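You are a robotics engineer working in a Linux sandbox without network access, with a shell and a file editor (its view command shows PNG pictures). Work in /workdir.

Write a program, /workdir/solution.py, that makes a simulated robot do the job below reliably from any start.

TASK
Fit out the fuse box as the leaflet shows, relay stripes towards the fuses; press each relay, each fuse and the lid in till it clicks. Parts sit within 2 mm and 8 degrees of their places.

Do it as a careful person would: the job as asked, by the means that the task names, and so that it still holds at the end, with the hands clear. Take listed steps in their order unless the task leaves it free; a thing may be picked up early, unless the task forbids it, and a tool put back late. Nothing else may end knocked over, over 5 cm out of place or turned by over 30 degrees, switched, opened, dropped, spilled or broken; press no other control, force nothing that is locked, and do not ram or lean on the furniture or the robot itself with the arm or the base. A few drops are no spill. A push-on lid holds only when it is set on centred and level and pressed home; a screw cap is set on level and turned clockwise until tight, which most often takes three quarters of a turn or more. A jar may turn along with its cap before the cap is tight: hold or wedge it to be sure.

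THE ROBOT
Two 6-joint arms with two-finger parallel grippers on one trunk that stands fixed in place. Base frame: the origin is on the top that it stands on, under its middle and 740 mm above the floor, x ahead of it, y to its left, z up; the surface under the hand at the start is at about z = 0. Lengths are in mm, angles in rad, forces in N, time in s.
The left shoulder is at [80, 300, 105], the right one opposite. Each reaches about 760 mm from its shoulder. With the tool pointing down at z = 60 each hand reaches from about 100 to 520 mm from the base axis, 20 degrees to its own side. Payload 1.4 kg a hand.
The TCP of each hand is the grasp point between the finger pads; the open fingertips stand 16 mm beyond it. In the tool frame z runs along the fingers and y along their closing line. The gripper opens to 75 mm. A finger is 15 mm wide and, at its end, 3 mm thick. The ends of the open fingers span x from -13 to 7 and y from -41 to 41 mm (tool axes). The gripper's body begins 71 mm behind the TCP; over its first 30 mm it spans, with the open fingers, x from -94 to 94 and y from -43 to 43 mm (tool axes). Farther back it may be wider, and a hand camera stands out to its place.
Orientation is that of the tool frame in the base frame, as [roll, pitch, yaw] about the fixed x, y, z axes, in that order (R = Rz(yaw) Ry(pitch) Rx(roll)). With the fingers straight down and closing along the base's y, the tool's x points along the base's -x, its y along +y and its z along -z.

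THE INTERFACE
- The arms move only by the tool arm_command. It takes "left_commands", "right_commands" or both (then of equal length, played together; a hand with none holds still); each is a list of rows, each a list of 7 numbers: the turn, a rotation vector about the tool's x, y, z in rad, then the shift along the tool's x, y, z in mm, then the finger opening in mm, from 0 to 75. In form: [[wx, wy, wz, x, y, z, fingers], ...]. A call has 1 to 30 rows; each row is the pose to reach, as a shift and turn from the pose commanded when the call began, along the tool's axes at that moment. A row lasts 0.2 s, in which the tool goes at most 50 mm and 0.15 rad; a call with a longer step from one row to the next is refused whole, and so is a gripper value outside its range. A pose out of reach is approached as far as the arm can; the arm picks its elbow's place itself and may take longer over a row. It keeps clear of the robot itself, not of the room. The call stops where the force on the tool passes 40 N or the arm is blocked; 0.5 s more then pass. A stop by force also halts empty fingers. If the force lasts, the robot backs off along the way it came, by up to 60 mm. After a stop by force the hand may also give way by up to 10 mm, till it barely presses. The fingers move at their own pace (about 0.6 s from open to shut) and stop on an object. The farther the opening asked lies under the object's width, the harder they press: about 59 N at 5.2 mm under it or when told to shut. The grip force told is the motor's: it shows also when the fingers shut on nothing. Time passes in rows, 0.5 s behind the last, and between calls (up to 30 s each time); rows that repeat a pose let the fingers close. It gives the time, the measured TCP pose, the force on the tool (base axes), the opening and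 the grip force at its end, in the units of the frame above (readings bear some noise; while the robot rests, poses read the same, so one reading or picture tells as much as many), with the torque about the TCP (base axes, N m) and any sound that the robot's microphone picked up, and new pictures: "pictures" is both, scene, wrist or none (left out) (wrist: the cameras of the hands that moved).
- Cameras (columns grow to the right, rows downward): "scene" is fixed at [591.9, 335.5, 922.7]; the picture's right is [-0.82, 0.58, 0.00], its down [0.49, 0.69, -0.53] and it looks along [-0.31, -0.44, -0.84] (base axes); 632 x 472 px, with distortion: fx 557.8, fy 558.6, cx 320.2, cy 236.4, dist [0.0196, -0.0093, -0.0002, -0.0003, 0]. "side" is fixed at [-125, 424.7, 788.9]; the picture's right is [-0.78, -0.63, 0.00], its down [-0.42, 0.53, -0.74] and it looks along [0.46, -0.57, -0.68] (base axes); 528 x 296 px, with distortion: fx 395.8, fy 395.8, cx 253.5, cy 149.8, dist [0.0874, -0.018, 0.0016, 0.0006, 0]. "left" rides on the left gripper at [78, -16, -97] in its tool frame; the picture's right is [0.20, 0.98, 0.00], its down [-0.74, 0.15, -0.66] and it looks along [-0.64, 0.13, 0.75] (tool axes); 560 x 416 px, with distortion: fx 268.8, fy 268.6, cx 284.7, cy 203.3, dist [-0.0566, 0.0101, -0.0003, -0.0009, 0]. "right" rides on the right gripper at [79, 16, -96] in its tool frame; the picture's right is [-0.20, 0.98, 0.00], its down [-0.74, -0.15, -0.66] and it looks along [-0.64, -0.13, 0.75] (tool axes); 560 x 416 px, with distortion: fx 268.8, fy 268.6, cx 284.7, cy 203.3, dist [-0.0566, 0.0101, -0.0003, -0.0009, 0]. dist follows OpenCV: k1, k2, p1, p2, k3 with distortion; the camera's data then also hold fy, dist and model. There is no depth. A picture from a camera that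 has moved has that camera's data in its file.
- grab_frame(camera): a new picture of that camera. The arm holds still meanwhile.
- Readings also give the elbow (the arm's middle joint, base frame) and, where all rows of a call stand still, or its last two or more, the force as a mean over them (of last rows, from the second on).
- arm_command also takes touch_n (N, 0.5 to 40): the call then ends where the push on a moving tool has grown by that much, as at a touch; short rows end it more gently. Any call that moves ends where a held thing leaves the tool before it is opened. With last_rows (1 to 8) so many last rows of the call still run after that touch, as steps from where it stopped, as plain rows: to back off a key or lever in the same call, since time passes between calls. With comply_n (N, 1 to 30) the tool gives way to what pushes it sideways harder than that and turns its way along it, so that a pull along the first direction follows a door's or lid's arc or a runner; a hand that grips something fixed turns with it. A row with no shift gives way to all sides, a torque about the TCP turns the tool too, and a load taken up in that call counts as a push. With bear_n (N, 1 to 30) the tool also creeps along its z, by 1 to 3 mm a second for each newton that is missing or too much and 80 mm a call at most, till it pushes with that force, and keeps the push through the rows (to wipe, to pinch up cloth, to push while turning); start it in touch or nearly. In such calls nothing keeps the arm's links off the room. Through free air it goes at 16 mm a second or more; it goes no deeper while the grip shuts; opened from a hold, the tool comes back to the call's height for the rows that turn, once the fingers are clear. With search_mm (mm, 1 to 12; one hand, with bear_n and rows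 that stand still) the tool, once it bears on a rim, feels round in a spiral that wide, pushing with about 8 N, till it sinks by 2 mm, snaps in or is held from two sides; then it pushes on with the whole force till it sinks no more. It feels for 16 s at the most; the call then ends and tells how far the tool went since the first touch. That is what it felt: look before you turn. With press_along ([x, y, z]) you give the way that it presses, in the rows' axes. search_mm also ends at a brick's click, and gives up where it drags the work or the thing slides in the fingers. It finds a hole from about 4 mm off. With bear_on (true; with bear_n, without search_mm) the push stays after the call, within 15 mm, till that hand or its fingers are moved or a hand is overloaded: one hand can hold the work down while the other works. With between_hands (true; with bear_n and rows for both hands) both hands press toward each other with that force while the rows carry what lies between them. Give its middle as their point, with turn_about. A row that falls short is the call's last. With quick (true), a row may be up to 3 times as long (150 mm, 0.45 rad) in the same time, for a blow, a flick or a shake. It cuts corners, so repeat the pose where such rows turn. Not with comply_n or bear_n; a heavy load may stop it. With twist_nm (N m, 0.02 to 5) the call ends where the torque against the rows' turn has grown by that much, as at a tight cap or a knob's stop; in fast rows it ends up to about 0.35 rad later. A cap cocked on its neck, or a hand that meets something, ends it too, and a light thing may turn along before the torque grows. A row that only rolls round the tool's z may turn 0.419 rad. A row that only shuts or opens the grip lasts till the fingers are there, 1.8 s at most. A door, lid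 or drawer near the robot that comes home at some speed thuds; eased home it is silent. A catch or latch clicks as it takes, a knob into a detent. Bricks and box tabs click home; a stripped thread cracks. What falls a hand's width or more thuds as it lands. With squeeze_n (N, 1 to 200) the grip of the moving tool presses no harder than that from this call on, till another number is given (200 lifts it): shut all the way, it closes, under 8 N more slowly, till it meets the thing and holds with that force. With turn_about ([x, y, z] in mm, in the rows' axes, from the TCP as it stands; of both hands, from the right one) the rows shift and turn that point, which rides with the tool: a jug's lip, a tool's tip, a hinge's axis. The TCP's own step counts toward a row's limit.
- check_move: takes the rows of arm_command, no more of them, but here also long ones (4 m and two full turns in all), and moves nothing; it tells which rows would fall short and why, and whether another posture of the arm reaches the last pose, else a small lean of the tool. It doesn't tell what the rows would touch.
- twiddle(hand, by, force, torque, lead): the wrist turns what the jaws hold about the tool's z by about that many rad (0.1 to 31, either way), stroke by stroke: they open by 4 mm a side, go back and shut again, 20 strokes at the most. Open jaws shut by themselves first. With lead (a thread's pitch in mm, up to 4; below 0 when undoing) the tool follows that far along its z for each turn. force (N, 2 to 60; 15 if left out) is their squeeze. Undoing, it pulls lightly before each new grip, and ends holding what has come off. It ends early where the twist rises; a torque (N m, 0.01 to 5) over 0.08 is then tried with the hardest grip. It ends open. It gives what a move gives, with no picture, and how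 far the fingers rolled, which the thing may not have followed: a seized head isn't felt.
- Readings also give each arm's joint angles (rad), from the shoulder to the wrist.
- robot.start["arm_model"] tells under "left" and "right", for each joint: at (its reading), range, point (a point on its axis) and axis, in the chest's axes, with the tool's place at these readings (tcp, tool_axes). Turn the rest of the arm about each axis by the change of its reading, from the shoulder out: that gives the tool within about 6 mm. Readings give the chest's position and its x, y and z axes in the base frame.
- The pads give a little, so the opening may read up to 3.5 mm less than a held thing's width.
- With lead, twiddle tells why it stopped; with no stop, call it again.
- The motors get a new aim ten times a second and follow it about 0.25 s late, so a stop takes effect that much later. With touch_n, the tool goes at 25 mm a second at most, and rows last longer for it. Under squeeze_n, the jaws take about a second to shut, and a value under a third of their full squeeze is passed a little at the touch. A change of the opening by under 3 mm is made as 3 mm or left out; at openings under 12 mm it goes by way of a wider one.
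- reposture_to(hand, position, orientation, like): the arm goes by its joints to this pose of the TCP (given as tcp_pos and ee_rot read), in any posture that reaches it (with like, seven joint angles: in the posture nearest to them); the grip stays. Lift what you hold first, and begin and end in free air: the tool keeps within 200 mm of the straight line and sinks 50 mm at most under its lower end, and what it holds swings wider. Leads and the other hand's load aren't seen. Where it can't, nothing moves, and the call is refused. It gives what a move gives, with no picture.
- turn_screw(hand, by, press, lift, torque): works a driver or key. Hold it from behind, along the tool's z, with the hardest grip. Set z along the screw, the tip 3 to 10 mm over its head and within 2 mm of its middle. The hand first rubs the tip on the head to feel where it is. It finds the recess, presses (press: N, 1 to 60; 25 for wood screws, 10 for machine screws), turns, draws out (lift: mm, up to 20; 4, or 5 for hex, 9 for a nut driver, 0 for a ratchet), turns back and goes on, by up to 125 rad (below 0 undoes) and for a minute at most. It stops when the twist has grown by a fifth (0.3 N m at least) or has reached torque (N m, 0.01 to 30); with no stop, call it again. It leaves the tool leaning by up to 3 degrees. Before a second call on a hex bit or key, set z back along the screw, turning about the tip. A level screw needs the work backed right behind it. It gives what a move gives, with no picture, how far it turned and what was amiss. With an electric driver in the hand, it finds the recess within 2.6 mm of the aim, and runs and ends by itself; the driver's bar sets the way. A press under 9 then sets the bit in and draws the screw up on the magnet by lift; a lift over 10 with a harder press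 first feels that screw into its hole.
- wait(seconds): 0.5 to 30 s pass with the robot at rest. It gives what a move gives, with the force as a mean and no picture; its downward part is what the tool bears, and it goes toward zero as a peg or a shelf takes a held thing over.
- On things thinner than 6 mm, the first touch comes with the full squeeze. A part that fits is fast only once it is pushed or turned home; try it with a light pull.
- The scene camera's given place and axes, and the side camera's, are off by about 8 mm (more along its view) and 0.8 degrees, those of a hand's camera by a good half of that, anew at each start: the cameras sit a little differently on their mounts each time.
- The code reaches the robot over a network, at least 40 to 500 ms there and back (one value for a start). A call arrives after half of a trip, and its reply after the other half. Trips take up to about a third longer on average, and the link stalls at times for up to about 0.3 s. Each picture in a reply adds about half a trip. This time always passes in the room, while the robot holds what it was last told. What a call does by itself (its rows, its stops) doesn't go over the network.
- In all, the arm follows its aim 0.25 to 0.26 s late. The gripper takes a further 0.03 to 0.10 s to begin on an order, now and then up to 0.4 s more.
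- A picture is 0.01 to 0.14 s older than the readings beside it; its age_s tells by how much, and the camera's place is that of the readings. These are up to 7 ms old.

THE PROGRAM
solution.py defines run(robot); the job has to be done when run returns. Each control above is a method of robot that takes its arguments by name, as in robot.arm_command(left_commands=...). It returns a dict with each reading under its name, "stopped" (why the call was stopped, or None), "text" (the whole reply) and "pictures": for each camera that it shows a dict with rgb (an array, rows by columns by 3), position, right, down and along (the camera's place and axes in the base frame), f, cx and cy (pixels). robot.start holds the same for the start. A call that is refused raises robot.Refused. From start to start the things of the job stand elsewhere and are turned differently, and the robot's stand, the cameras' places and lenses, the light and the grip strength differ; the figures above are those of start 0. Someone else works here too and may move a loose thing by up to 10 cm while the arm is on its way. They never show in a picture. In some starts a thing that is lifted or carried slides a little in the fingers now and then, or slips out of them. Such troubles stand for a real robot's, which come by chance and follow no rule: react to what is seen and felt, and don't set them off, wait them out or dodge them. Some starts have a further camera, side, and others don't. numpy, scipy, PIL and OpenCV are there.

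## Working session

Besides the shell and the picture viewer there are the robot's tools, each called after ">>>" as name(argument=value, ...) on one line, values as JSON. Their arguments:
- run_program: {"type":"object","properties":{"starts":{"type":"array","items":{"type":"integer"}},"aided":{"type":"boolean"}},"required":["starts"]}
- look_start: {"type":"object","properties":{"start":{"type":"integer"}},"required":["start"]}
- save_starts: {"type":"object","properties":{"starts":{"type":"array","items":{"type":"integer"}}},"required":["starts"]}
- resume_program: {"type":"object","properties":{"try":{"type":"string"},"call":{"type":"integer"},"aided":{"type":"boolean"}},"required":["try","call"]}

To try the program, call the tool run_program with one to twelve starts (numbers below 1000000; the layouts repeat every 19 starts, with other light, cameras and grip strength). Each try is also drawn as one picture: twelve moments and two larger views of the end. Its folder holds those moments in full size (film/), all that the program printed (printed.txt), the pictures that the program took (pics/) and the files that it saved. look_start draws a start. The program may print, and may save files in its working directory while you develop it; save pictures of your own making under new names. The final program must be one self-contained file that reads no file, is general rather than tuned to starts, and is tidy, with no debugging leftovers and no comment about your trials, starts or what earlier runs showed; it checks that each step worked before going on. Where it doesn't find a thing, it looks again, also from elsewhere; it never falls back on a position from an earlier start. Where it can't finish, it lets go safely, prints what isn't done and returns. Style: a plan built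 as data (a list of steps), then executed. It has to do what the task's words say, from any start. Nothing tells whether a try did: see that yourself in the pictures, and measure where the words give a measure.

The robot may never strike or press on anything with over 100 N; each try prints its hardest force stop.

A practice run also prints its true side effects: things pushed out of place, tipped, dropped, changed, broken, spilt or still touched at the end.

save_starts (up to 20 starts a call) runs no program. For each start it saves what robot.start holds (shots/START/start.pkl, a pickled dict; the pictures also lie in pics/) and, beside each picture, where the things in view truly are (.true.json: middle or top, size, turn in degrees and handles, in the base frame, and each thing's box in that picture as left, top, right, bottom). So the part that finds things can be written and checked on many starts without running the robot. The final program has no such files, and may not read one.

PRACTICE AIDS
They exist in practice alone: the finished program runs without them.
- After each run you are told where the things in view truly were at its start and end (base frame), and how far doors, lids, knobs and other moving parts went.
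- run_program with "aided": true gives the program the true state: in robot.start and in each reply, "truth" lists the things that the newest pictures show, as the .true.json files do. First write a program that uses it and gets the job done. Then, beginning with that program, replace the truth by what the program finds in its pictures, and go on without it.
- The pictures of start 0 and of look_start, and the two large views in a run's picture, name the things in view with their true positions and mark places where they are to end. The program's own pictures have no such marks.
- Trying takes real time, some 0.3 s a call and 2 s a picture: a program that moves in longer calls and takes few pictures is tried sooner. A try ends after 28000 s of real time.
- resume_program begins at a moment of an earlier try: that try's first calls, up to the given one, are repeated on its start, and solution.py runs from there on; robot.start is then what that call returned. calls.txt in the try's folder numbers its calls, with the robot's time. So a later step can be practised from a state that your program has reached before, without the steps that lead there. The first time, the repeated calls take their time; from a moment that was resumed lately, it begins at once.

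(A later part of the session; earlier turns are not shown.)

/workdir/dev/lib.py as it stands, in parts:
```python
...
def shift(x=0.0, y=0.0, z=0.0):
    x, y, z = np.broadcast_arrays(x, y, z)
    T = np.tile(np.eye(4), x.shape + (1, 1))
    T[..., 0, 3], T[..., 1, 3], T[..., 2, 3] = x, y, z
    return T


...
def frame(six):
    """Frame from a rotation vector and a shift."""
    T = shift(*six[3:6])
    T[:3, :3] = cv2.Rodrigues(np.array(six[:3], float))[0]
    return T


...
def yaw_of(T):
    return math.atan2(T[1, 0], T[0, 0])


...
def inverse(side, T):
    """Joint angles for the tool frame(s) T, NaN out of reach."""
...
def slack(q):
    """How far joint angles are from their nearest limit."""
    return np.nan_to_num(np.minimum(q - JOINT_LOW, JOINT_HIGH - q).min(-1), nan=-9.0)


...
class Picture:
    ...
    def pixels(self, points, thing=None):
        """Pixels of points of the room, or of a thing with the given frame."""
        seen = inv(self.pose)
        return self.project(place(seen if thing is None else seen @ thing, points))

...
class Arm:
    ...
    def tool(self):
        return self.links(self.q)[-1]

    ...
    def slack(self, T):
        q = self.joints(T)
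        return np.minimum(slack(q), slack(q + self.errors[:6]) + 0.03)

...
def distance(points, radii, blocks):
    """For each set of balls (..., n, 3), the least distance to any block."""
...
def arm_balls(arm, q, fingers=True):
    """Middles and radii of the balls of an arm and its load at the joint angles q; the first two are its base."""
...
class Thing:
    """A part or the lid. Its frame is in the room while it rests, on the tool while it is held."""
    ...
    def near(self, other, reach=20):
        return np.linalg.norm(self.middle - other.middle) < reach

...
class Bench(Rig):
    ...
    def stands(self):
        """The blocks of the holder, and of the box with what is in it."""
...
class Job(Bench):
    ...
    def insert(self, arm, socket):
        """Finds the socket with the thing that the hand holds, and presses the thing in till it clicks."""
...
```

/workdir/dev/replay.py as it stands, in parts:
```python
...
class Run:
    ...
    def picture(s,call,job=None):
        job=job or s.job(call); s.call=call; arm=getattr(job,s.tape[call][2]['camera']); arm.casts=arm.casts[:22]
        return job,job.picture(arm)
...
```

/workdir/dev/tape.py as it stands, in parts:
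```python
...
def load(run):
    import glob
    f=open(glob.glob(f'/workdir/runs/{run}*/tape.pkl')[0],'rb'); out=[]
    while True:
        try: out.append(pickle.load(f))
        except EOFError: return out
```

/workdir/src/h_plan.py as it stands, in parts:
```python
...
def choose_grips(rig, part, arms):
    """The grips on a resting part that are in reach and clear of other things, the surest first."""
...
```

View /workdir/v/a.png

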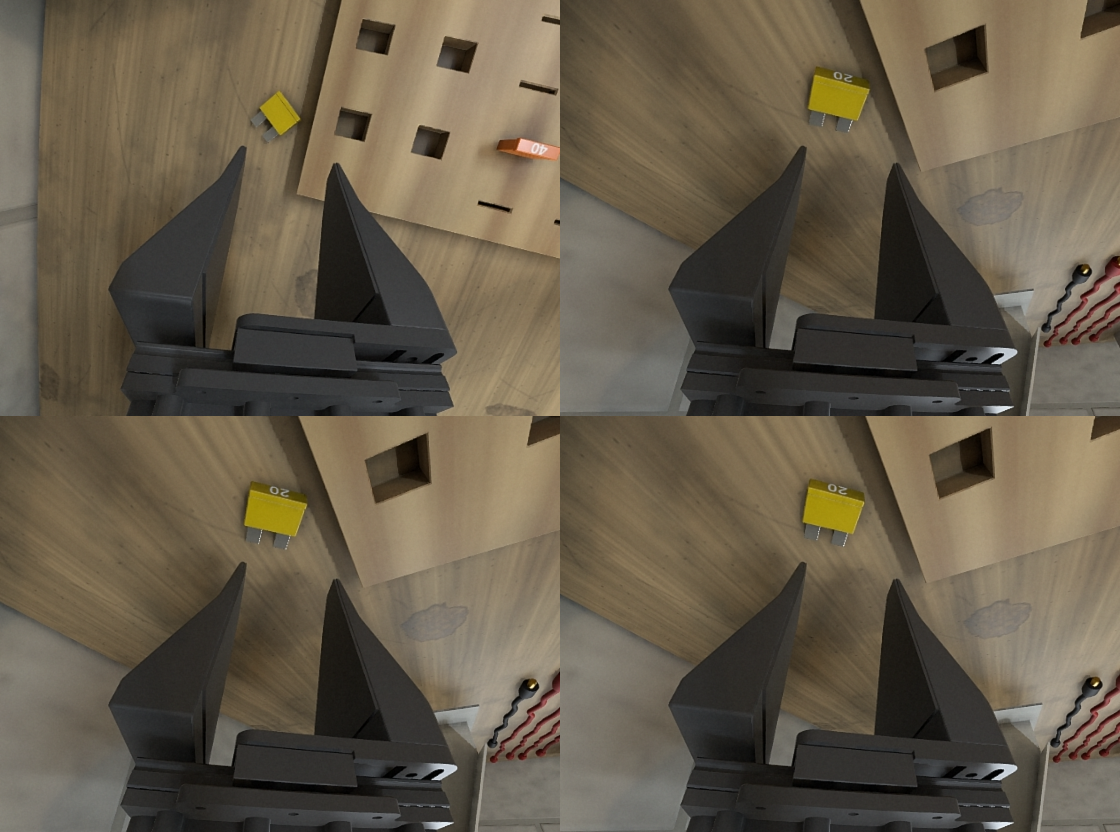

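```bash
cd /workdir; cat src/h_plan.py; cat > /tmp/a.py <<'EOF'
import sys; sys.path.insert(0,'/workdir/dev')
from replay import *
np.set_printoptions(precision=1,suppress=True,linewidth=200)
r=Run('040_start130'); ims=[]
d=pickle.load(open(r.R+'d/0561_loose.pkl','rb')); part=[Thing(*f) for f in d[2] if f[0]=='yellow'][0]
for c in (561,564):
    job,p=r.picture(c); im=cv2.resize(p.rgb,None,fx=2,fy=2,interpolation=cv2.INTER_CUBIC)
    T,h=job.stands()[0]; C=np.array([[-1,-1,1],[1,-1,1],[1,1,1],[-1,1,1],[-1,-1,1]])*h
    P=np.vstack([np.linspace(a,b,40) for a,b in zip(C,C[1:])])
    for u in p.pixels(P,T): cv2.circle(im,tuple((2*u+.5).astype(int)),2,(255,0,255),-1)
    j2=r.job(566)
    for Tb,hb in [] : pass
    pts,rad_=arm_balls(j2.left,j2.left.q)
    for q in pts[rad_<4]: cv2.circle(im,tuple((2*p.pixels([q])[0]).astype(int)),1,(0,255,255) if q[2]<20 else (0,255,0),-1)
    ims.append(im[:500,400:1100])
print('holder',job.holder[:3,3],math.degrees(yaw_of(job.holder)),'tool at 566',j2.left.tool.round(2),'lowest',pts[:,2].min())
print('room',distance(pts,rad_,job.stands()[:1]))
job.parts=[q for q in job.parts if not q.near(part)]+[part]
for g in choose_grips(job,part,job.arms)[:12]: print(g.arm.name,g.width,g.opening,g.ready,round(g.score,1),(part.T@g.frame)[:3,3],(part.T@g.frame)[:3,2].round(2))
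cv2.imwrite('v/a.png',np.hstack(ims)[...,::-1])
EOF
python3 /tmp/a.py
```

```text
# ------------------------------------------------------------ choosing grips

# The tool's frame on a thing. A `ready` grip allows a handover; one with a `way` is for pushing that way.
Grip = collections.namedtuple("Grip", "arm frame width opening ready score way", defaults=[None])
HANDY = np.array([260, 80, 0])  # where the left hand takes things best
NUDGE, STANDOFF = 35.0, 8.0  # how far a part is pushed, and from how far behind it


def pinch(point, yaw, tilt, roll=0.0):
    """Tool frames with the pads at a point. A negative tilt lowers the camera."""
    return shift(*point) @ turn(2, yaw) @ turn(0, roll) @ DOWN @ turn(1, tilt) @ shift(*-PAD)


def lowest(frames, balls):
    return (place(frames, balls[:, :3])[..., 2] - balls[:, 3]).min(-1)


def table_grips(part):
    """Ways to take a resting part: tool frames, the width between the pads, and which allow a handover."""
    T, (thick, wide, tall), pins = part.T, BODY[part.kind], PINS[part.kind]
    if abs(T[2, 2]) > 0.7:
        tilts = [-50, -45, -40, 25, 30, 35]
        holds = [(1, [0, 0, tall / 2], wide)] + [(0, [0, 0, tall / 2], thick)] * (part.kind == "relay")
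    else:
        tilts = [-45, -35, -25, -12, 0, 12, 22, 32]
        blades = (-8, 8) if part.kind == "fuse" else (0,)
        holds = [(1, [0, 0, 6], wide)] + [(2, [0, y, (tall - pins) / 2], tall + pins) for y in blades]
    for axis, point, width in holds:
        across = math.atan2(-T[0, axis], T[1, axis])
        yaw, tilt, roll = grid([across, across + math.pi], rad(tilts), rad([-5, 0, 5]))
        frames = pinch(spot(T, point), yaw, tilt, roll)
        if abs(T[2, 2]) > 0.7:
            yield frames, width, np.zeros(len(frames), bool), abs(roll)
            continue
        headward = frames[:, :3, 0] @ T[:3, 2] > 0
        ready = (axis == 1) & np.where(headward, tilt > rad(-15), tilt < rad(-20))
        chancy = (axis == 2) * (0.28 if part.kind == "fuse" else 0.1)  # a finger may miss the pins
        for height in ([0.5] if part.kind == "fuse" else [6, 12]):
            drop = lowest(frames, finger_pair(width)) - (T[2, 3] - thick / 2 + height)
            yield shift(z=-drop) @ frames, width, ready, abs(roll) + 0.15 * abs(tilt) + 0.005 * height + chancy


def obstacles(rig, part):
    """The blocks that the fingers must keep clear of at a part: not the one that it lies on."""
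    return [(T, half) for T, half in rig.blocks((part,)) + ROBOT if T[2, 3] + abs(T[2, :3]) @ half > part.level + 1]


def choose_grips(rig, part, arms):
    """The grips on a resting part that are in reach and clear of other things, the surest first."""
    blocks, found = obstacles(rig, part), []
    for frames, width, ready, awkward in table_grips(part):
        for arm in arms:
            reach = np.minimum(arm.slack(frames), arm.slack(shift(z=50) @ frames))
            own = np.flatnonzero(reach > 0.04)
            if not len(own):
                continue
            q = arm.joints(frames[own])
            room = rig.room_at(arm, (part,), alone=True, fingers=False, shy=0)(q)
            ease = 8 * np.minimum(reach[own] - 0.3, 0) + 0.1 * np.minimum(body_room(*arm_balls(arm, q, False)) - 35, 0)
            for play in (7, 4.5, 2.5):
                opening = width + 2 * play
                fingers = finger_pair(opening)
                clear = np.minimum(distance(place(frames[own], fingers[:, :3]), fingers[:, 3], blocks), room / 2)
                scores = np.minimum(clear, play) + ease - 10 * awkward[own]
                found += [Grip(arm, inv(part.T) @ frames[k], width, opening, ready[k] and arm is rig.left, score)
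                          for k, score, free in zip(own, scores, clear) if free > 1.2]
    return sorted(found, key=lambda grip: -grip.score)


def grip_ease(rig, part, T):
    """How well a part could be taken if it lay at the frame T."""
    T, part.T = part.T, T
    scores = [grip.score for grip in choose_grips(rig, part, rig.arms)]
    away = np.linalg.norm(part.middle - HANDY)
    part.T = T
    return max(scores, default=-4) - 0.02 * away


def choose_nudges(rig, part):
    """Places from which shut fingers can push a part to where it is easier to take, the best first."""
    if part.sunk:
        return []
    blocks, fingers, found = obstacles(rig, part), finger_pair(0), []
    points, radii, ease = part.balls()[:, :3], part.balls()[:, 3], grip_ease(rig, part, part.T)
    yaw, tilt, roll = grid(rad(np.arange(0, 360, 20)), rad(np.arange(-45, 36, 10)), rad(np.arange(-40, 41, 20)))
    tools = pinch(part.middle, yaw, tilt, roll)
    tools = shift(z=part.level + 1.5 - lowest(tools, fingers)) @ tools
    for angle in rad(np.arange(0, 360, 15)):
        way = np.array([math.cos(angle), math.sin(angle), 0])
        free = distance(points + np.linspace(0, NUDGE, 5)[:, None, None] * way, radii, blocks)
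        level = rig.floor(*(part.middle + NUDGE * way)[:2, None])[0]
        if free.min() < min(free[0], 2) - 2 or not level < part.level + 2:
            continue
        gain = grip_ease(rig, part, shift(*NUDGE * way) @ part.T) - ease
        starts = shift(*-way * (((part.middle - points) @ way + radii).max() + STANDOFF)) @ tools
        ends = shift(*way * (NUDGE + STANDOFF)) @ starts
        for arm in rig.arms:
            own = np.flatnonzero(np.min([arm.slack(T) for T in (starts, ends, shift(z=50) @ starts)], 0) > 0.1)
            if gain < 0.3 or not len(own):
                continue
            q = arm.joints(np.array([starts[own], ends[own]]))
            room = rig.room_at(arm, alone=True, fingers=False, shy=10)(q).min(0)
            clear = np.min([distance(place(T[own], fingers[:, :3]), fingers[:, 3], near)
                            for T, near in ((starts, blocks + part.blocks()), (ends, blocks))] + [room / 2], 0)
            scores = np.minimum(clear, 6) + 0.7 * gain - np.hypot(tilt, roll)[own]
            found += [(scores[k], Grip(arm, inv(part.T) @ starts[own[k]], 0, 0, False, clear[k], way))
                      for k in np.argsort(-scores)[:3] if clear[k] > 2]
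    return [grip for _, grip in sorted(found, key=lambda each: -each[0])]


def beds(rig, arm):
    """Tool frames at which an arm can let go of its part, and the ground under the part, the handiest first."""
    part, blocks = arm.load, rig.blocks() + [lost.blocks()[0] for lost in rig.lost]
    x, y = grid(np.arange(110, 480, 22.0), np.arange(-260, 300, 22.0))
    points = np.c_[x, y, 0 * x + 4][:, None]
    free = np.minimum(np.minimum(distance(points, 0, blocks), distance(points, 55, ROBOT)), 75)
    handy = free - 0.06 * np.hypot(x - HANDY[0], y - HANDY[1]) - 0.03 * np.hypot(x - arm.tool[0, 3], y - arm.tool[1, 3])
    index, yaw, raised, rolled = grid(np.argsort(-handy)[:40], rad(np.arange(0, 360, 30)),
                                      rad([-60, -30, -20, -10, 0, 10, 20, 30, 45, 60]),
                                      rad([0, 180] if part.kind == "fuse" else [0, 90, 180, 270]))
    grounds = planar(x[index], y[index], yaw)
    frames = grounds @ turn(1, raised) @ rests(part.kind)["flat"] @ turn(2, rolled) @ inv(part.T)
    good = (frames[:, 2, 2] < -0.6) & ((abs(frames[:, 2, 1]) < 0.3) | (part.kind == "fuse"))
    frames, grounds, scores = frames[good], grounds[good], (handy[index] / 15 - 5 * abs(raised) - (raised < 0))[good]
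    balls = np.vstack([finger_pair(arm.opening + 16), part.balls()])
    frames = shift(z=1 - lowest(frames, balls)) @ frames
    reach = np.minimum(arm.slack(frames), arm.slack(shift(z=50) @ frames))
    again = [rig.left.slack(grounds @ pinch([5, 0, 5], turned, rad(tilt))) for turned, tilt in ((0, 0), (math.pi, -25))]
    scores += 8 * np.minimum(reach, 0.3) + 8 * np.minimum(np.max(again, 0), 0.4)
    scores += 3 * np.minimum(lowest(frames, HAND_BALLS) / 20, 1)
    scores += np.random.default_rng(rig.routes).normal(0, 0.1, len(scores))
    order = [k for k in np.argsort(-scores) if reach[k] > 0.08][:600]
    frames, grounds, scores = frames[order], grounds[order], scores[order]
    room = rig.room_at(arm, alone=True, fingers=False)(arm.joints(frames))
    clear = np.minimum(room, distance(place(frames, balls[:, :3]), balls[:, 3], blocks))
    order = [k for k in np.argsort(-scores - np.minimum(clear, 25) / 5) if clear[k] > 6]
    return frames[order], grounds[order]


def choose_bed(rig, arm):
    """The first of the beds from which the left hand could take the part to pass it on, else the very first."""
    frames, grounds = beds(rig, arm)
    if not len(frames):
        raise Trouble("no free place to lay a part on")
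    for k in np.sort(np.unique(grounds, axis=0, return_index=True)[1])[:60]:
        grips = choose_grips(rig, Thing(arm.load.colour, grounds[k] @ rests(arm.load.kind)["flat"]), [rig.left])
        if sum(grip.ready and grip.score > 4.5 for grip in grips) > 5:
            return frames[k]
    return frames[0]


def pressing_reach(arm, T, grips):
    """For each grip, how far the joints stay from their limits while a thing is pressed home at the frame T."""
    pressed = np.array([arm.pressing(T @ grip, spot(inv(grip), [0, 0, -5]), 25) for grip in grips])
    return np.min([slack(pressed) + 0.05] + [arm.slack(shift(z=z) @ T @ grips) for z in (-8, 35)], 0)


def head_grip(arm, kind, socket, closing):
    """The tool's frame on a part, closing along the part's x (0) or y (1), that best reaches its socket."""
    yaw, tilt = grid(rad(np.array([90, 270]) - 90 * closing), rad(np.arange(-30, 21, 5)))
    grips = pinch([0, 0, BODY[kind][2] - 9], yaw, tilt)
    room = body_room(*arm_balls(arm, arm.joints(socket @ grips), False))
    ease = np.fmin(pressing_reach(arm, socket, grips), (room + 30) / 150)
    return grips[np.argmax(np.where(ease > 0.03, np.minimum(ease, 0.3) - 0.5 * abs(tilt + rad(14)), ease - 1))]


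def choose_meeting(rig, grips):
    """Where a part is best held for passing it on, with these tool frames on it: low, over bare table."""
    random = np.random.default_rng(rig.routes)
    frames = shift(*random.uniform([120, -150, 90], [420, 250, 260], (20000, 3)).T)
    frames[:, :3, :3] = Rotation.from_quat(random.normal(size=(len(frames), 4))).as_matrix()
    rooms, blocks = [rig.room_at(arm, alone=True) for arm in rig.arms], rig.blocks()
    for _ in range(5):
        tools = [(arm, room, frames @ grip @ shift(z=-back))
                 for arm, room, grip in zip(rig.arms, rooms, grips) for back in (0, 55)]
        scores = np.min([arm.slack(T) for arm, _, T in tools], 0)
        keep = np.argsort(-(np.minimum(scores, 0.35) - frames[:, 2, 3] / 2500))[:120]
        frames, scores = frames[keep], scores[keep]
        for arm, room, T in tools:
            scores = np.minimum(scores, np.nan_to_num(room(arm.joints(T[keep])) / 100, nan=-9))
        bare = distance(frames[:, None, :3, 3] * [1, 1, 0], 0, blocks)
        stretch = np.maximum(np.hypot(frames[:, 0, 3] - 60, abs(frames[:, 1, 3]) + 300) - 480, 0)
        merits = np.minimum(scores, 0.35) - (frames[:, 2, 3] + stretch) / 1500 + np.minimum(bare, 50) / 800
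        order = np.argsort(-merits)[:15]
        best, score = frames[order[0]], scores[order[0]]
        nudges = shift(*random.normal(0, 15, (3, 15 * 40)))
        nudges[:, :3, :3] = Rotation.from_rotvec(random.normal(0, 0.1, (len(nudges), 3))).as_matrix()
        frames = np.vstack([best[None], np.repeat(frames[order], 40, 0) @ nudges])
    return best, score


def lid_grip(rig, lid):
    """The right hand's grip on the lid's handle, and the seat, of two, that it reaches best with it."""
    arm = rig.right
    yaw, tilt = grid(rad([90, 270]), rad(np.arange(-30, 31, 5)))
    grips = pinch([0, 0, 0], yaw, tilt)
    grips = shift(z=1.5 - lowest(grips, finger_pair(0))) @ grips
    seats = SOCKETS["lid"][0] @ turn(2, [0, math.pi])
    taking = np.minimum(arm.slack(lid.T @ grips), arm.slack(shift(z=35) @ lid.T @ grips))
    reach = np.array([np.minimum(taking, pressing_reach(arm, rig.box @ seat, grips)) for seat in seats])
    way, best = np.unravel_index(np.argmax(np.minimum(reach, 0.3) - 0.3 * abs(tilt + rad(10))), reach.shape)
    return Grip(arm, grips[best], BODY["lid"][0], 36, True, 9), seats[way]
holder [303.5 238.5   0. ] 0.0 tool at 566 [[ -0.6  -0.8   0.1 453.2]
 [ -0.8   0.6   0.2 283.5]
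 [ -0.2   0.   -1.   24.4]
 [  0.    0.    0.    1. ]] lowest 9.367241002548136
room 5.087963107094836
left 29.0 43.0 True 6.7 [457.6 272.3  17. ] [ 0.1  0.2 -1. ]
left 29.0 43.0 True 5.9 [458.4 274.9  18. ] [ 0.1 -0.1 -1. ]
left 29.0 43.0 True 5.9 [459.2 274.2  16.6] [ 0.  0. -1.]
left 29.0 43.0 False 5.4 [456.7 269.8  18.1] [ 0.2  0.4 -0.9]
left 29.0 43.0 True 5.3 [458.4 271.7  18.4] [ 0.1  0.2 -1. ]
left 29.0 43.0 True 5.1 [456.8 273.   18.4] [ 0.2  0.1 -1. ]
left 29.0 43.0 False 4.2 [456.  270.4  16.7] [ 0.3  0.3 -0.9]
left 29.0 38.0 True 4.2 [457.6 272.3  17. ] [ 0.1  0.2 -1. ]
left 34.0 48.0 False 3.9 [464.  272.2  17. ] [ 0.2 -0.1 -1. ]
left 29.0 38.0 False 3.8 [456.  270.4  16.7] [ 0.3  0.3 -0.9]
left 34.0 48.0 False 3.5 [462.  273.8  16.7] [ 0.3 -0.3 -0.9]
left 29.0 38.0 True 3.4 [458.4 274.9  18. ] [ 0.1 -0.1 -1. ]
```

View /workdir/v/a.png

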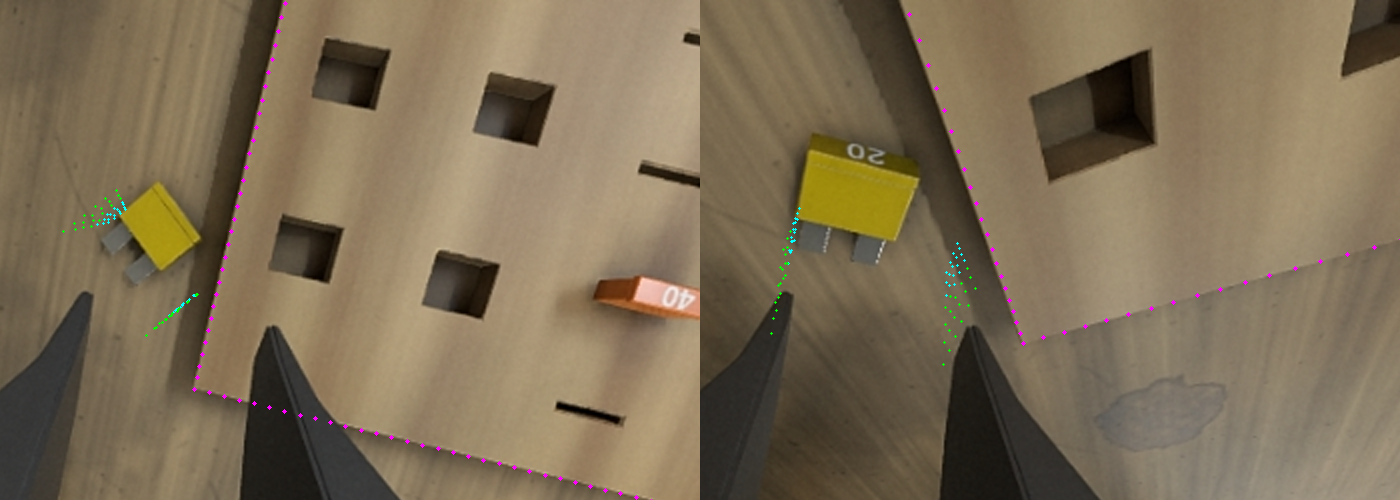

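```bash
cd /workdir; cat src/d_arm.py; cat > /tmp/a.py <<'EOF'
import sys; sys.path.insert(0,'/workdir/dev')
from replay import *
np.set_printoptions(precision=3,suppress=True,linewidth=200)
R='/workdir/runs/'+sys.argv[1]+'/d/'
for f in sorted(glob.glob(R+'*state*.pkl')):
    k,n,job=pickle.load(open(f,'rb'))
    print(k,n,*[(a.name,None if a.aim is None else (a.q-inverse(a.side,a.aim))) for a in job.arms])
EOF
python3 /tmp/a.py 040_start130; grep -n "!!" runs/040_start130/log.txt | cut -c1-250
```

```text
# -------------------------------------------------------------------- an arm

SAG = rad([0.055, 0.04, 0.39, 0.3])  # of joints 2 to 5, for each unit of their load
PLAY = rad(0.11)  # of the first joint, to either side
# An arm's errors: joint offsets, the tool's turn and shift on the wrist, sag, the base's tilt and shift.
ERROR_SPREAD = np.r_[rad([0.5, 0.35, 0.6, 2.5, 2.5, 2.5, 0.3, 0.3, 0.3]), [0.4, 0.4, 0.6],
                     rad([0.015, 0.05, 0.06, 0.15, 0.2, 0.2]), [1.0] * 3]
REST = np.array([0, 0.45, 1.33, 1.4, math.pi / 2, 0])  # the posture in which the TCP reads true
STIFFNESS = 1000 * np.array([80, 80, 80, 10, 10, 10])  # of the joints, in N mm for a rad
TREMOR = rad([0.2, 0.2, 0.2, 0.3, 0.3, 0.3])  # a to and fro that frees the joints from their friction
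OPEN = 75.0


def bend(q, lag, errors):
    """How far the joints truly are from their readings: offsets, sag under load and play."""
    pitch = q[..., 1:4].sum(-1)
    wrist = np.sin(pitch) * (0.9 + 0.7 * np.sin(q[..., 4]))
    elbow = 5 * np.sin(q[..., 1] + q[..., 2] - FORE_BEND) + wrist
    loads = np.stack([8 * np.sin(q[..., 1]) + elbow, elbow, wrist, -np.cos(q[..., 4]) * np.cos(pitch)], -1)
    out = np.zeros_like(q) + errors[:6]
    out[..., 0] += lag
    out[..., 1:5] += loads * (SAG + errors[12:16])
    return out


def fittings(side, errors):
    """The true frames of an arm's base and of its tool, each from where it should be."""
    base, tool = frame([*errors[16:18] + rad([-0.17 * side, -0.85]), 0, 0, 0, 0]), frame(errors[6:12])
    drift = (base @ forward(side, REST + bend(REST, 0, errors)) @ tool - forward(side, REST))[:3, 3]
    return shift(*errors[18:] - drift) @ base, tool @ shift(0.7, 0, -1.1)


class Arm:
    """An arm's state and error model. Frames are true ones, joint angles are as read."""

    def __init__(self, name):
        self.name, self.side = name, {"left": -1, "right": 1}[name]
        self.set_errors(np.zeros(len(ERROR_SPREAD)))
        self.mount = MOUNTS[name]
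        self.q, self.lag = None, 0.0
        self.aim = None  # the pose last commanded, where it is known
        self.jaws = OPEN  # the opening asked for
        self.load = None  # what it carries
        self.casts = []  # the colour cast of its camera's pictures
        self.barred = []  # joint angles that the robot won't take

    def set_errors(self, errors):
        self.errors = errors
        self.base, self.flange = fittings(self.side, errors)

    def read(self, reply):
        self.reading = shift(*reply[self.name + "_tcp_pos"])
        self.reading[:3, :3] = Rotation.from_euler("xyz", reply[self.name + "_ee_rot"]).as_matrix()
        q = inverse(self.side, self.reading)
        self.passed([q if np.isfinite(q).all() else np.delete(reply[self.name + "_joint angles"], 2)])
        self.opening = reply[self.name + "_opening"]
        self.force = np.array(reply[self.name + "_wrist_force"])

    def passed(self, path):
        for q in path:
            if self.q is not None:
                self.lag = np.clip(self.lag - (q[0] - self.q[0]), -PLAY, PLAY)
            self.q = q

    def links(self, q):
        *links, tool = chain(self.side, q + bend(q, self.lag, self.errors))
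        return [self.base @ T for T in (*links, tool @ self.flange)]

    @property
    def tool(self):
        return self.links(self.q)[-1]

    def joints(self, T):
        """The readings at which the tool is truly at the frame(s) T."""
        true = inverse(self.side, inv(self.base) @ T @ inv(self.flange))
        lag = np.clip(self.lag - (true[..., 0] - self.errors[0] - self.lag - self.q[0]), -PLAY, PLAY)
        return true - bend(true - bend(true, lag, self.errors), lag, self.errors)

    def slack(self, T):
        q = self.joints(T)
        return np.minimum(slack(q), slack(q + self.errors[:6]) + 0.03)

    def over(self, T, height):
        """The frame T raised, and leaned about the pads as far as the joints need that."""
        lean, way = grid(rad(np.arange(0, 16, 2.5)), rad(np.arange(0, 360, 30)))
        leans = turn(2, way) @ turn(1, lean) @ turn(2, -way)
        frames = shift(*spot(T, PAD) + [0, 0, height]) @ leans @ shift(*-spot(T, PAD)) @ T
        return frames[np.argmax(np.minimum(self.slack(frames), 0.07) - 0.1 * lean)]

    def pressing(self, T, point, force):
        """The joint angles to ask for, so that the tool stays at T while a point of it bears down with a force."""
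        q = self.joints(T)
        levers = (spot(forward(self.side, q + 1e-4 * np.eye(6)), point) - spot(forward(self.side, q), point)) / 1e-4
        return q - force * levers[:, 2] / STIFFNESS

    def rows(self, path):
        """Rows for arm_command that lead through the given joint angles."""
        rows = [np.zeros(6)]
        for step in inv(self.reading if self.aim is None else self.aim) @ forward(self.side, path):
            row = six(step)
            if np.linalg.norm(row[:3] - rows[-1][:3]) > math.pi:  # past half a turn
                row[:3] *= 1 - 2 * math.pi / np.linalg.norm(row[:3])
            rows.append(row)
        return [[*row.tolist(), float(self.jaws)] for row in rows[1:]]


def calibrate(arms, boxes, views):
    """Fits the arms' errors and the places the box has had to all views of its print."""
    count = 2 * len(ERROR_SPREAD)
    groups = [(k, arm, [view for view in views if view["arm"] == arm.name]) for k, arm in enumerate(arms)]
    groups = [(k, arm, {key: np.array([view[key] for view in own]) for key in own[0]}) for k, arm, own in groups if own]

    def unpack(x):
        moves = x[count:].reshape(-1, 3) * [30, 30, 0.2]
        return x[:count].reshape(2, -1) * ERROR_SPREAD, np.array(boxes) @ planar(*moves.T)

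    def misses(x):
        errors, places = unpack(x)
        out = [x * 0.7]
        for k, arm, own in groups:
            base, flange = fittings(arm.side, errors[k])
            tools = base @ forward(arm.side, own["q"] + bend(own["q"], own["lag"], errors[k])) @ flange
            miss = inv(tools @ arm.mount @ own["seen"]) @ places[own["place"]]
            miss = np.c_[Rotation.from_matrix(miss[:, :3, :3]).as_rotvec(), miss[:, :3, 3]]
            out.append((own["weight"] @ miss[..., None]).ravel())
        return np.concatenate(out)

    start = np.r_[np.ravel([arm.errors / ERROR_SPREAD for arm in arms]), np.zeros(3 * len(boxes))]
    errors, places = unpack(least_squares(misses, start, loss="soft_l1", f_scale=2, max_nfev=12).x)
    for arm, own in zip(arms, errors):
        arm.set_errors(own)
    return list(places)


def view_weight(tool, box, sharpness):
    """Whitens a view's miss, in the box's frame: the picture's own blur plus the arm's scatter."""
    T = inv(box) @ tool
    carry = np.kron(np.eye(2), T[:3, :3])
    carry[3:, :3] = np.cross(T[:3, 3], T[:3, :3].T).T
    scatter = carry @ np.diag(np.r_[rad([0.15] * 3), [0.4] * 3] ** 2) @ carry.T
    return np.linalg.cholesky(inv(inv(sharpness + 1e-3 * np.eye(6)) + scatter)).T
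1 96 ('left', array([ 0.003,  0.005, -0.011,  0.006,  0.005, -0.001])) ('right', array([-0.001, -0.013,  0.021, -0.012,  0.003,  0.004]))
2 161 ('left', array([ 0.007,  0.006, -0.004,  0.   ,  0.003,  0.008])) ('right', array([-0.   , -0.004,  0.002, -0.003, -0.001, -0.002]))
3 223 ('left', array([-0.006, -0.002,  0.009, -0.007, -0.006, -0.003])) ('right', array([ 0.002,  0.001,  0.019, -0.015,  0.003,  0.001]))
4 280 ('left', array([-0.005, -0.004,  0.015, -0.011, -0.005,  0.001])) ('right', array([ 0.002,  0.009,  0.003, -0.003,  0.003,  0.003]))
5 323 ('left', array([ 0.004,  0.006,  0.004, -0.005,  0.003,  0.006])) ('right', array([ 0.002,  0.008, -0.004,  0.001,  0.   ,  0.003]))
6 391 ('left', array([ 0.   ,  0.014, -0.018,  0.007, -0.003,  0.002])) ('right', array([ 0.002, -0.001, -0.001, -0.004,  0.004,  0.001]))
7 434 ('left', array([ 0.004, -0.002,  0.009, -0.008,  0.   ,  0.007])) ('right', array([ 0.002,  0.006,  0.002, -0.004,  0.002,  0.002]))
8 511 ('left', array([-0.003,  0.013,  0.001,  0.   ,  0.03 ,  0.005])) ('right', array([ 0.003,  0.005,  0.002, -0.004,  0.003, -0.001]))
9 557 ('left', array([ 0.003,  0.018, -0.008,  0.012,  0.037,  0.017])) ('right', array([ 0.   ,  0.009,  0.001, -0.007,  0.003,  0.003]))
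171: 157  382.9         !! arm_command stopped: None heard: snap
229: 219  519.9         !! arm_command stopped: None heard: snap
287: 276  643.6         !! arm_command stopped: None heard: snap
331: 319  736.5         !! arm_command stopped: None heard: snap
390: 387  874.4         !! arm_command stopped: None heard: snap
434: 430  969.2         !! arm_command stopped: None heard: snap
512: 507 1127.1         !! arm_command stopped: None heard: snap
556: 553 1223.7         !! arm_command stopped: None heard: snap
```

```bash
cd /workdir; cat > dev/t_aim.py <<'EOF'
import sys; sys.path.insert(0,'/workdir/dev')
from replay import *
np.set_printoptions(precision=3,suppress=True,linewidth=220)
def trace(r,side):
    aim=None; S={'left':-1,'right':1}[side]
    for c,(n,name,kw,res) in r.tape.items():
        if name=='reposture_to' and kw['hand']==side:
            aim=shift(*kw['position']); aim[:3,:3]=Rotation.from_euler('xyz',kw['orientation']).as_matrix(); continue
        rows=kw.get(side+'_commands') if name=='arm_command' else None
        if not rows or aim is None or side+'_tcp_pos' not in res: continue
        path=aim@np.array([frame(x[:6]) for x in rows]); aim=path[-1]
        T=shift(*res[side+'_tcp_pos']); T[:3,:3]=Rotation.from_euler('xyz',res[side+'_ee_rot']).as_matrix()
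        Q=inverse(S,path)
        yield c,len(rows),inverse(S,T)-Q[-1],(T-aim)[:3,3],Q,res,rows
        if res['stopped'] or any('out of reach' in k for k in res): aim=None
if __name__=='__main__':
    r=Run(sys.argv[1])
    for c,n,dq,dp,Q,res,rows in trace(r,sys.argv[2]):
        if int(sys.argv[3])<=c<=int(sys.argv[4]): print(c,n,dq,dp.round(1),'slack %.3f'%np.min(slack(Q)),Q[-1].round(2),[k for k in res if not k.startswith(('left_','right_','chest')) and k not in('time','text','stopped','truth','heard')])
EOF
python3 dev/t_aim.py 040_start130 left 434 566
```

```text
438 11 [-0.006 -0.002 -0.009  0.002  0.004 -0.006] [2.3 2.  1.8] slack 0.158 [0.1  0.23 1.81 1.38 1.39 0.65] ["left joints allow a turn about the tool's z of"]
440 1 [-0.006 -0.003 -0.008  0.002  0.004 -0.006] [2.2 2.  1.8] slack 0.158 [0.1  0.23 1.81 1.38 1.39 0.65] ["left joints allow a turn about the tool's z of"]
443 19 [-0.001  0.007 -0.003  0.004  0.003  0.   ] [-0.2  0.7 -0.9] slack 0.165 [-0.02 -0.18  2.19  1.16  0.82 -1.53] ["left joints allow a turn about the tool's z of"]
445 14 [-0.    -0.002  0.003 -0.004 -0.001  0.005] [-0.3 -0.1 -0.2] slack 0.435 [-0.01 -0.16  2.27  1.04  0.82 -1.5 ] ["left joints allow a turn about the tool's z of"]
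446 17 [ 0.003 -0.004  0.005 -0.008  0.001  0.009] [-0.2 -0.5 -0.5] slack 0.511 [-0.01 -0.12  2.35  0.93  0.82 -1.5 ] ["left joints allow a turn about the tool's z of"]
447 1 [ 0.001 -0.002  0.004 -0.006  0.     0.007] [-0.1 -0.1 -0.5] slack 0.557 [-0.01 -0.12  2.35  0.93  0.82 -1.5 ] ["left joints allow a turn about the tool's z of"]
448 6 [ 0.002  0.001  0.008 -0.011  0.001  0.009] [-0.1 -0.4 -2.1] slack 0.352 [-0.01 -0.19  2.16  1.18  0.82 -1.5 ] ["left joints allow a turn about the tool's z of"]
451 12 [-0.003 -0.002 -0.002 -0.004 -0.003 -0.   ] [ 0.7 -1.4  0.8] slack 0.340 [ 1.17 -0.28  2.23  1.2   1.34 -1.41] ["left joints allow a turn about the tool's z of"]
452 7 [ 0.004 -0.001 -0.006  0.004 -0.001  0.002] [-0.6 -1.2  1.5] slack 0.356 [ 1.17 -0.23  2.39  0.98  1.34 -1.4 ] ["left joints allow a turn about the tool's z of"]
453 1 [ 0.001 -0.001 -0.001  0.    -0.003 -0.001] [-0.5 -0.8  0.5] slack 0.551 [ 1.17 -0.23  2.39  0.98  1.34 -1.4 ] ["left joints allow a turn about the tool's z of"]
454 5 [ 0.002  0.003  0.005 -0.005 -0.001 -0.002] [-0.6 -0.1 -1.8] slack 0.319 [ 1.17 -0.28  2.21  1.22  1.34 -1.41] ["left joints allow a turn about the tool's z of"]
456 13 [-0.028 -0.001 -0.015  0.014 -0.031  0.005] [0.4 2.  0. ] slack 0.268 [ 1.92 -0.38  2.58  1.01  2.04 -1.44] ["left joints allow a turn about the tool's z of"]
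458 1 [-0.028 -0.001 -0.014  0.014 -0.031  0.005] [ 0.4  2.1 -0.1] slack 0.416 [ 1.92 -0.38  2.58  1.01  2.04 -1.44] ["left joints allow a turn about the tool's z of"]
461 12 [-0.029  0.011  0.004  0.009 -0.01  -0.001] [ 1.2  4.1 -1.8] slack 0.179 [ 0.89 -0.2   2.24  1.27  1.09 -1.88] ["left joints allow a turn about the tool's z of"]
463 14 [-0.023  0.013  0.001  0.01  -0.016  0.009] [-0.6  3.4 -1.4] slack 0.176 [ 0.89 -0.18  2.32  1.18  1.09 -1.88] ["left joints allow a turn about the tool's z of"]
464 17 [-0.018 -0.002 -0.001  0.012 -0.015  0.018] [-0.6  2.4  1.6] slack 0.177 [ 0.89 -0.13  2.39  1.06  1.09 -1.88] ["left joints allow a turn about the tool's z of"]
465 1 [-0.021  0.001 -0.002  0.008 -0.015  0.009] [0.6 1.5 1.1] slack 0.182 [ 0.89 -0.13  2.39  1.06  1.09 -1.88] ["left joints allow a turn about the tool's z of"]
466 6 [-0.023  0.007  0.009  0.005 -0.015  0.011] [-0.8  3.9 -2.3] slack 0.179 [ 0.89 -0.21  2.21  1.32  1.09 -1.88] ["left joints allow a turn about the tool's z of"]
469 15 [-0.026 -0.001  0.027 -0.012 -0.001  0.007] [ 5.5 11.2 -7.6] slack 0.224 [ 0.66  0.5   1.61  0.39  0.71 -0.65] ["left joints allow a turn about the tool's z of"]
477 1 [-0.028 -0.001  0.027 -0.016 -0.005  0.007] [ 6.3 11.2 -6.8] slack 0.679 [ 0.66  0.5   1.61  0.39  0.71 -0.65] ["left joints allow a turn about the tool's z of"]
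478 4 [-0.023  0.015  0.019 -0.011 -0.001  0.005] [  4.9   9.  -11.2] slack 0.622 [ 0.54  0.42  1.63  0.54  0.66 -0.75] ["left joints allow a turn about the tool's z of"]
480 18 [-0.001  0.015  0.006 -0.002  0.031  0.004] [ 0.8  6.2 -5.3] slack 0.185 [-0.5  -0.25  1.25  1.35  1.57 -0.  ] ["left joints allow a turn about the tool's z of"]
515 15 [-0.025  0.002  0.005  0.007 -0.003  0.004] [ 3.9  3.8 -0.4] slack 0.116 [0.65 0.13 1.87 1.42 1.05 1.14] ["left joints allow a turn about the tool's z of"]
517 1 [-0.026  0.002  0.005  0.007 -0.003  0.003] [ 4.   4.  -0.5] slack 0.116 [0.65 0.13 1.87 1.42 1.05 1.14] ["left joints allow a turn about the tool's z of"]
520 21 [-0.027  0.016 -0.009  0.01  -0.024  0.011] [ 2.1  1.2 -1.2] slack 0.129 [ 1.24 -0.06  2.11  0.94  1.41 -0.56] ["left joints allow a turn about the tool's z of"]
522 14 [-0.023  0.008 -0.     0.005 -0.018  0.011] [ 1.7  2.5 -1.7] slack 0.637 [ 1.23 -0.03  2.17  0.85  1.41 -0.57] ["left joints allow a turn about the tool's z of"]
523 17 [-0.022  0.001 -0.006  0.009 -0.017  0.009] [2.  0.9 1.3] slack 0.697 [ 1.23  0.01  2.24  0.74  1.41 -0.57] ["left joints allow a turn about the tool's z of"]
524 1 [-0.022  0.001 -0.006  0.008 -0.017  0.01 ] [2.  0.8 1.1] slack 0.757 [ 1.23  0.01  2.24  0.74  1.41 -0.57] ["left joints allow a turn about the tool's z of"]
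525 6 [-0.027  0.012  0.01  -0.001 -0.018  0.009] [ 2.1  4.1 -5. ] slack 0.550 [ 1.24 -0.06  2.07  0.98  1.41 -0.57] ["left joints allow a turn about the tool's z of"]
529 29 [-0.023  0.     0.018  0.005  0.012 -0.002] [-0.2  9.4 -6.6] slack 0.370 [0.19 0.26 1.98 0.72 0.8  1.69] ["left joints allow a turn about the tool's z of"]
537 1 [-0.026  0.005  0.018 -0.     0.008  0.003] [ 1.   9.9 -7.7] slack 0.370 [0.19 0.26 1.98 0.72 0.8  1.69] ["left joints allow a turn about the tool's z of"]
538 4 [-0.025  0.014  0.02  -0.003  0.012  0.006] [  0.3   9.  -10.9] slack 0.392 [0.06 0.21 1.9  0.96 0.79 1.56] ["left joints allow a turn about the tool's z of"]
540 17 [ 0.002  0.02  -0.007  0.013  0.035  0.017] [-0.1  5.1 -4.6] slack 0.185 [-0.5  -0.25  1.25  1.35  1.57 -0.  ] ["left joints allow a turn about the tool's z of"]
560 15 [-0.03  -0.006  0.018 -0.002  0.021  0.002] [-4.5 12.  -4.8] slack 0.191 [-0.35  0.39  1.56  1.2   0.97  1.19] ["left joints allow a turn about the tool's z of"]
562 1 [-0.029 -0.007  0.019 -0.002  0.021  0.002] [-4.6 11.9 -4.8] slack 0.334 [-0.35  0.39  1.56  1.2   0.97  1.19] ["left joints allow a turn about the tool's z of"]
563 10 [-0.027  0.001  0.022 -0.     0.004  0.013] [-4.9 11.3 -5.5] slack 0.337 [0.04 0.54 1.36 1.17 1.71 0.94] ["left joints allow a turn about the tool's z of"]
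565 14 [-0.029  0.008  0.018  0.     0.003  0.001] [-5.2 12.2 -7.2] slack 0.410 [0.04 0.55 1.43 1.08 1.71 0.94] ["left joints allow a turn about the tool's z of"]
566 17 [-0.028 -0.023  0.005  0.02  -0.001 -0.002] [-3.7 11.3  7.8] slack 0.463 [0.04 0.58 1.5  0.99 1.71 0.94] ["left joints allow a turn about the tool's z of"]
```

```bash
cd /workdir; cat > /tmp/a.py <<'EOF'
import sys; sys.path.insert(0,'/workdir/dev')
from t_aim import *
r=Run('040_start130')
for c in (455,456): print(c,r.tape[c][1],r.tape[c][3]['text'][:900].replace('\n',' | '))
print([ (c,r.tape[c][3]['time']) for c in range(453,459) if 'time' in r.tape[c][3]])
c=next(c for c in r.tape if r.tape[c][1]=='reposture_to'); print(r.tape[c-1][3].get('time'),r.tape[c][3]['time'],sum(x[1]=='reposture_to' for x in r.tape.values()))
A=[]
for R in sorted(glob.glob('/workdir/runs/03[79]_*')+glob.glob('/workdir/runs/040_*')):
    r=Run(R.split('/')[-1]); 
    for side in ('left','right'):
        L=[(c,n,dq,dp,res) for c,n,dq,dp,Q,res,rows in trace(r,side) if n>=2 and np.allclose(rows[-1],rows[-2]) and not res['stopped'] and np.isfinite(dq).all() and np.linalg.norm(res[side+'_wrist_force'])<30 and res[side+'_tcp_pos'][2]>45]
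        A+=[dq for _,_,dq,_,_ in L]
        bad=[(c,dq.round(3).tolist()) for c,n,dq,dp,res in L if abs(dq[0])>0.014 or abs(dq[4])>0.016]
        if len(bad)>0: print(R[-12:],side,len(bad),'of',len(L),bad[0],bad[-1][0])
A=abs(np.array(A)); print(len(A)); print(np.percentile(A,[50,90,97,99,99.7],axis=0))
EOF
python3 /tmp/a.py | cut -c1-1000
```

```text
455 check_move every row is in reach
456 arm_command time: 1020.0 | left_tcp_pos: [121.1, 136.7, 51.7] | left_ee_rot: [-3.123, -0.445, -0.209] | left_wrist_force: [0.0, -2.3, 0.3] | left_moment: [0.0, -0.02, 0.04] | left_opening: 44.5 | left_finger_force: 0.3 | left_joint angles: [1.895, -0.379, 0.0, 2.569, 1.026, 2.009, -1.435] | left_elbow: [84.9, 373.0, 350.0] | right_tcp_pos: [297.7, -428.2, 345.2] | right_ee_rot: [3.142, 0.79, 2.643] | right_wrist_force: [0.6, -0.4, 1.0] | right_moment: [0.02, 0.01, -0.03] | right_opening: 18.1 | right_finger_force: 0.0 | right_joint angles: [-0.492, -0.237, 0.0, 1.232, 1.358, 1.576, 0.005] | right_elbow: [22.9, -280.0, 362.1] | left joints allow a turn about the tool's z of: [0.349, -1.396] | chest position: [0.0, 0.1, 105.1] | chest axes: [[1.0, 0.0, 0.0], [0.0, 1.0, 0.0], [0.0, 0.0, 1.0]]
[(453, 1013.5), (454, 1015.4), (456, 1020.0), (458, 1022.5)]
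None 2.3 2
037_start101 left 2 of 93 (641, [0.015, 0.004, 0.004, -0.007, 0.001, 0.009]) 801
037_start106 left 3 of 91 (79, [0.02, 0.011, -0.009, 0.005, 0.02, 0.017]) 499
037_start106 right 1 of 93 (659, [0.014, 0.003, 0.004, -0.002, 0.006, 0.005]) 659
037_start107 right 1 of 119 (622, [-0.015, -0.007, 0.013, -0.019, -0.011, -0.016]) 622
037_start108 left 1 of 140 (206, [0.015, 0.003, -0.0, -0.003, 0.013, 0.001]) 206
037_start108 right 2 of 173 (143, [0.009, -0.002, 0.009, -0.0, -0.017, 0.001]) 652
/037_start43 right 2 of 139 (544, [0.015, 0.003, 0.011, -0.009, 0.009, 0.009]) 946
/037_start49 left 1 of 126 (922, [0.016, -0.0, 0.012, -0.009, 0.01, 0.013]) 922
/037_start49 right 1 of 127 (102, [0.017, 0.002, 0.008, -0.006, 0.01, 0.013]) 102
/037_start60 left 1 of 129 (938, [-0.017, 0.008, -0.011, 0.009, 0.0, -0.015]) 938
/037_start60 right 1 of 141 (883, [0.017, 0.01, -0.003, -0.003, 0.015, 0.012]) 883
039_start110 left 1 of 84 (471, [0.015, 0.009, -0.017, 0.013, 0.008, 0.012]) 471
039_start112 right 2 of 206 (1080, [-0.014, 0.002, 0.002, -0.004, 0.003, -0.008]) 1087
039_start116 right 1 of 92 (150, [0.017, 0.001, 0.003, -0.001, 0.013, 0.012]) 150
039_start118 left 1 of 95 (5, [0.007, 0.003, 0.001, -0.003, 0.018, 0.012]) 5
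039_start118 right 1 of 93 (856, [0.015, -0.002, 0.007, -0.001, 0.004, 0.001]) 856
040_start123 left 1 of 100 (757, [-0.015, -0.011, -0.006, 0.012, -0.011, -0.016]) 757
040_start125 left 2 of 86 (5, [0.006, 0.003, 0.001, -0.004, 0.017, 0.011]) 242
040_start126 left 3 of 89 (268, [-0.018, -0.003, 0.026, -0.017, -0.017, -0.012]) 534
040_start127 left 3 of 107 (610, [-0.014, 0.002, 0.003, -0.005, -0.017, -0.009]) 906
040_start127 right 4 of 109 (29, [0.014, 0.004, -0.01, 0.005, 0.006, 0.009]) 439
040_start128 left 1 of 82 (672, [0.017, -0.003, 0.009, -0.005, 0.01, 0.016]) 672
040_start129 right 1 of 99 (820, [0.015, 0.007, -0.0, -0.002, 0.016, 0.014]) 820
040_start130 left 19 of 73 (456, [-0.028, -0.001, -0.015, 0.014, -0.031, 0.005]) 602
040_start131 right 1 of 106 (833, [0.017, 0.002, -0.006, 0.001, 0.01, 0.007]) 833
7619
[[0.003 0.004 0.004 0.003 0.004 0.003]
 [0.007 0.009 0.011 0.009 0.008 0.008]
 [0.01  0.012 0.015 0.013 0.01  0.011]
 [0.013 0.015 0.02  0.016 0.013 0.013]
 [0.017 0.018 0.027 0.019 0.015 0.016]]
```

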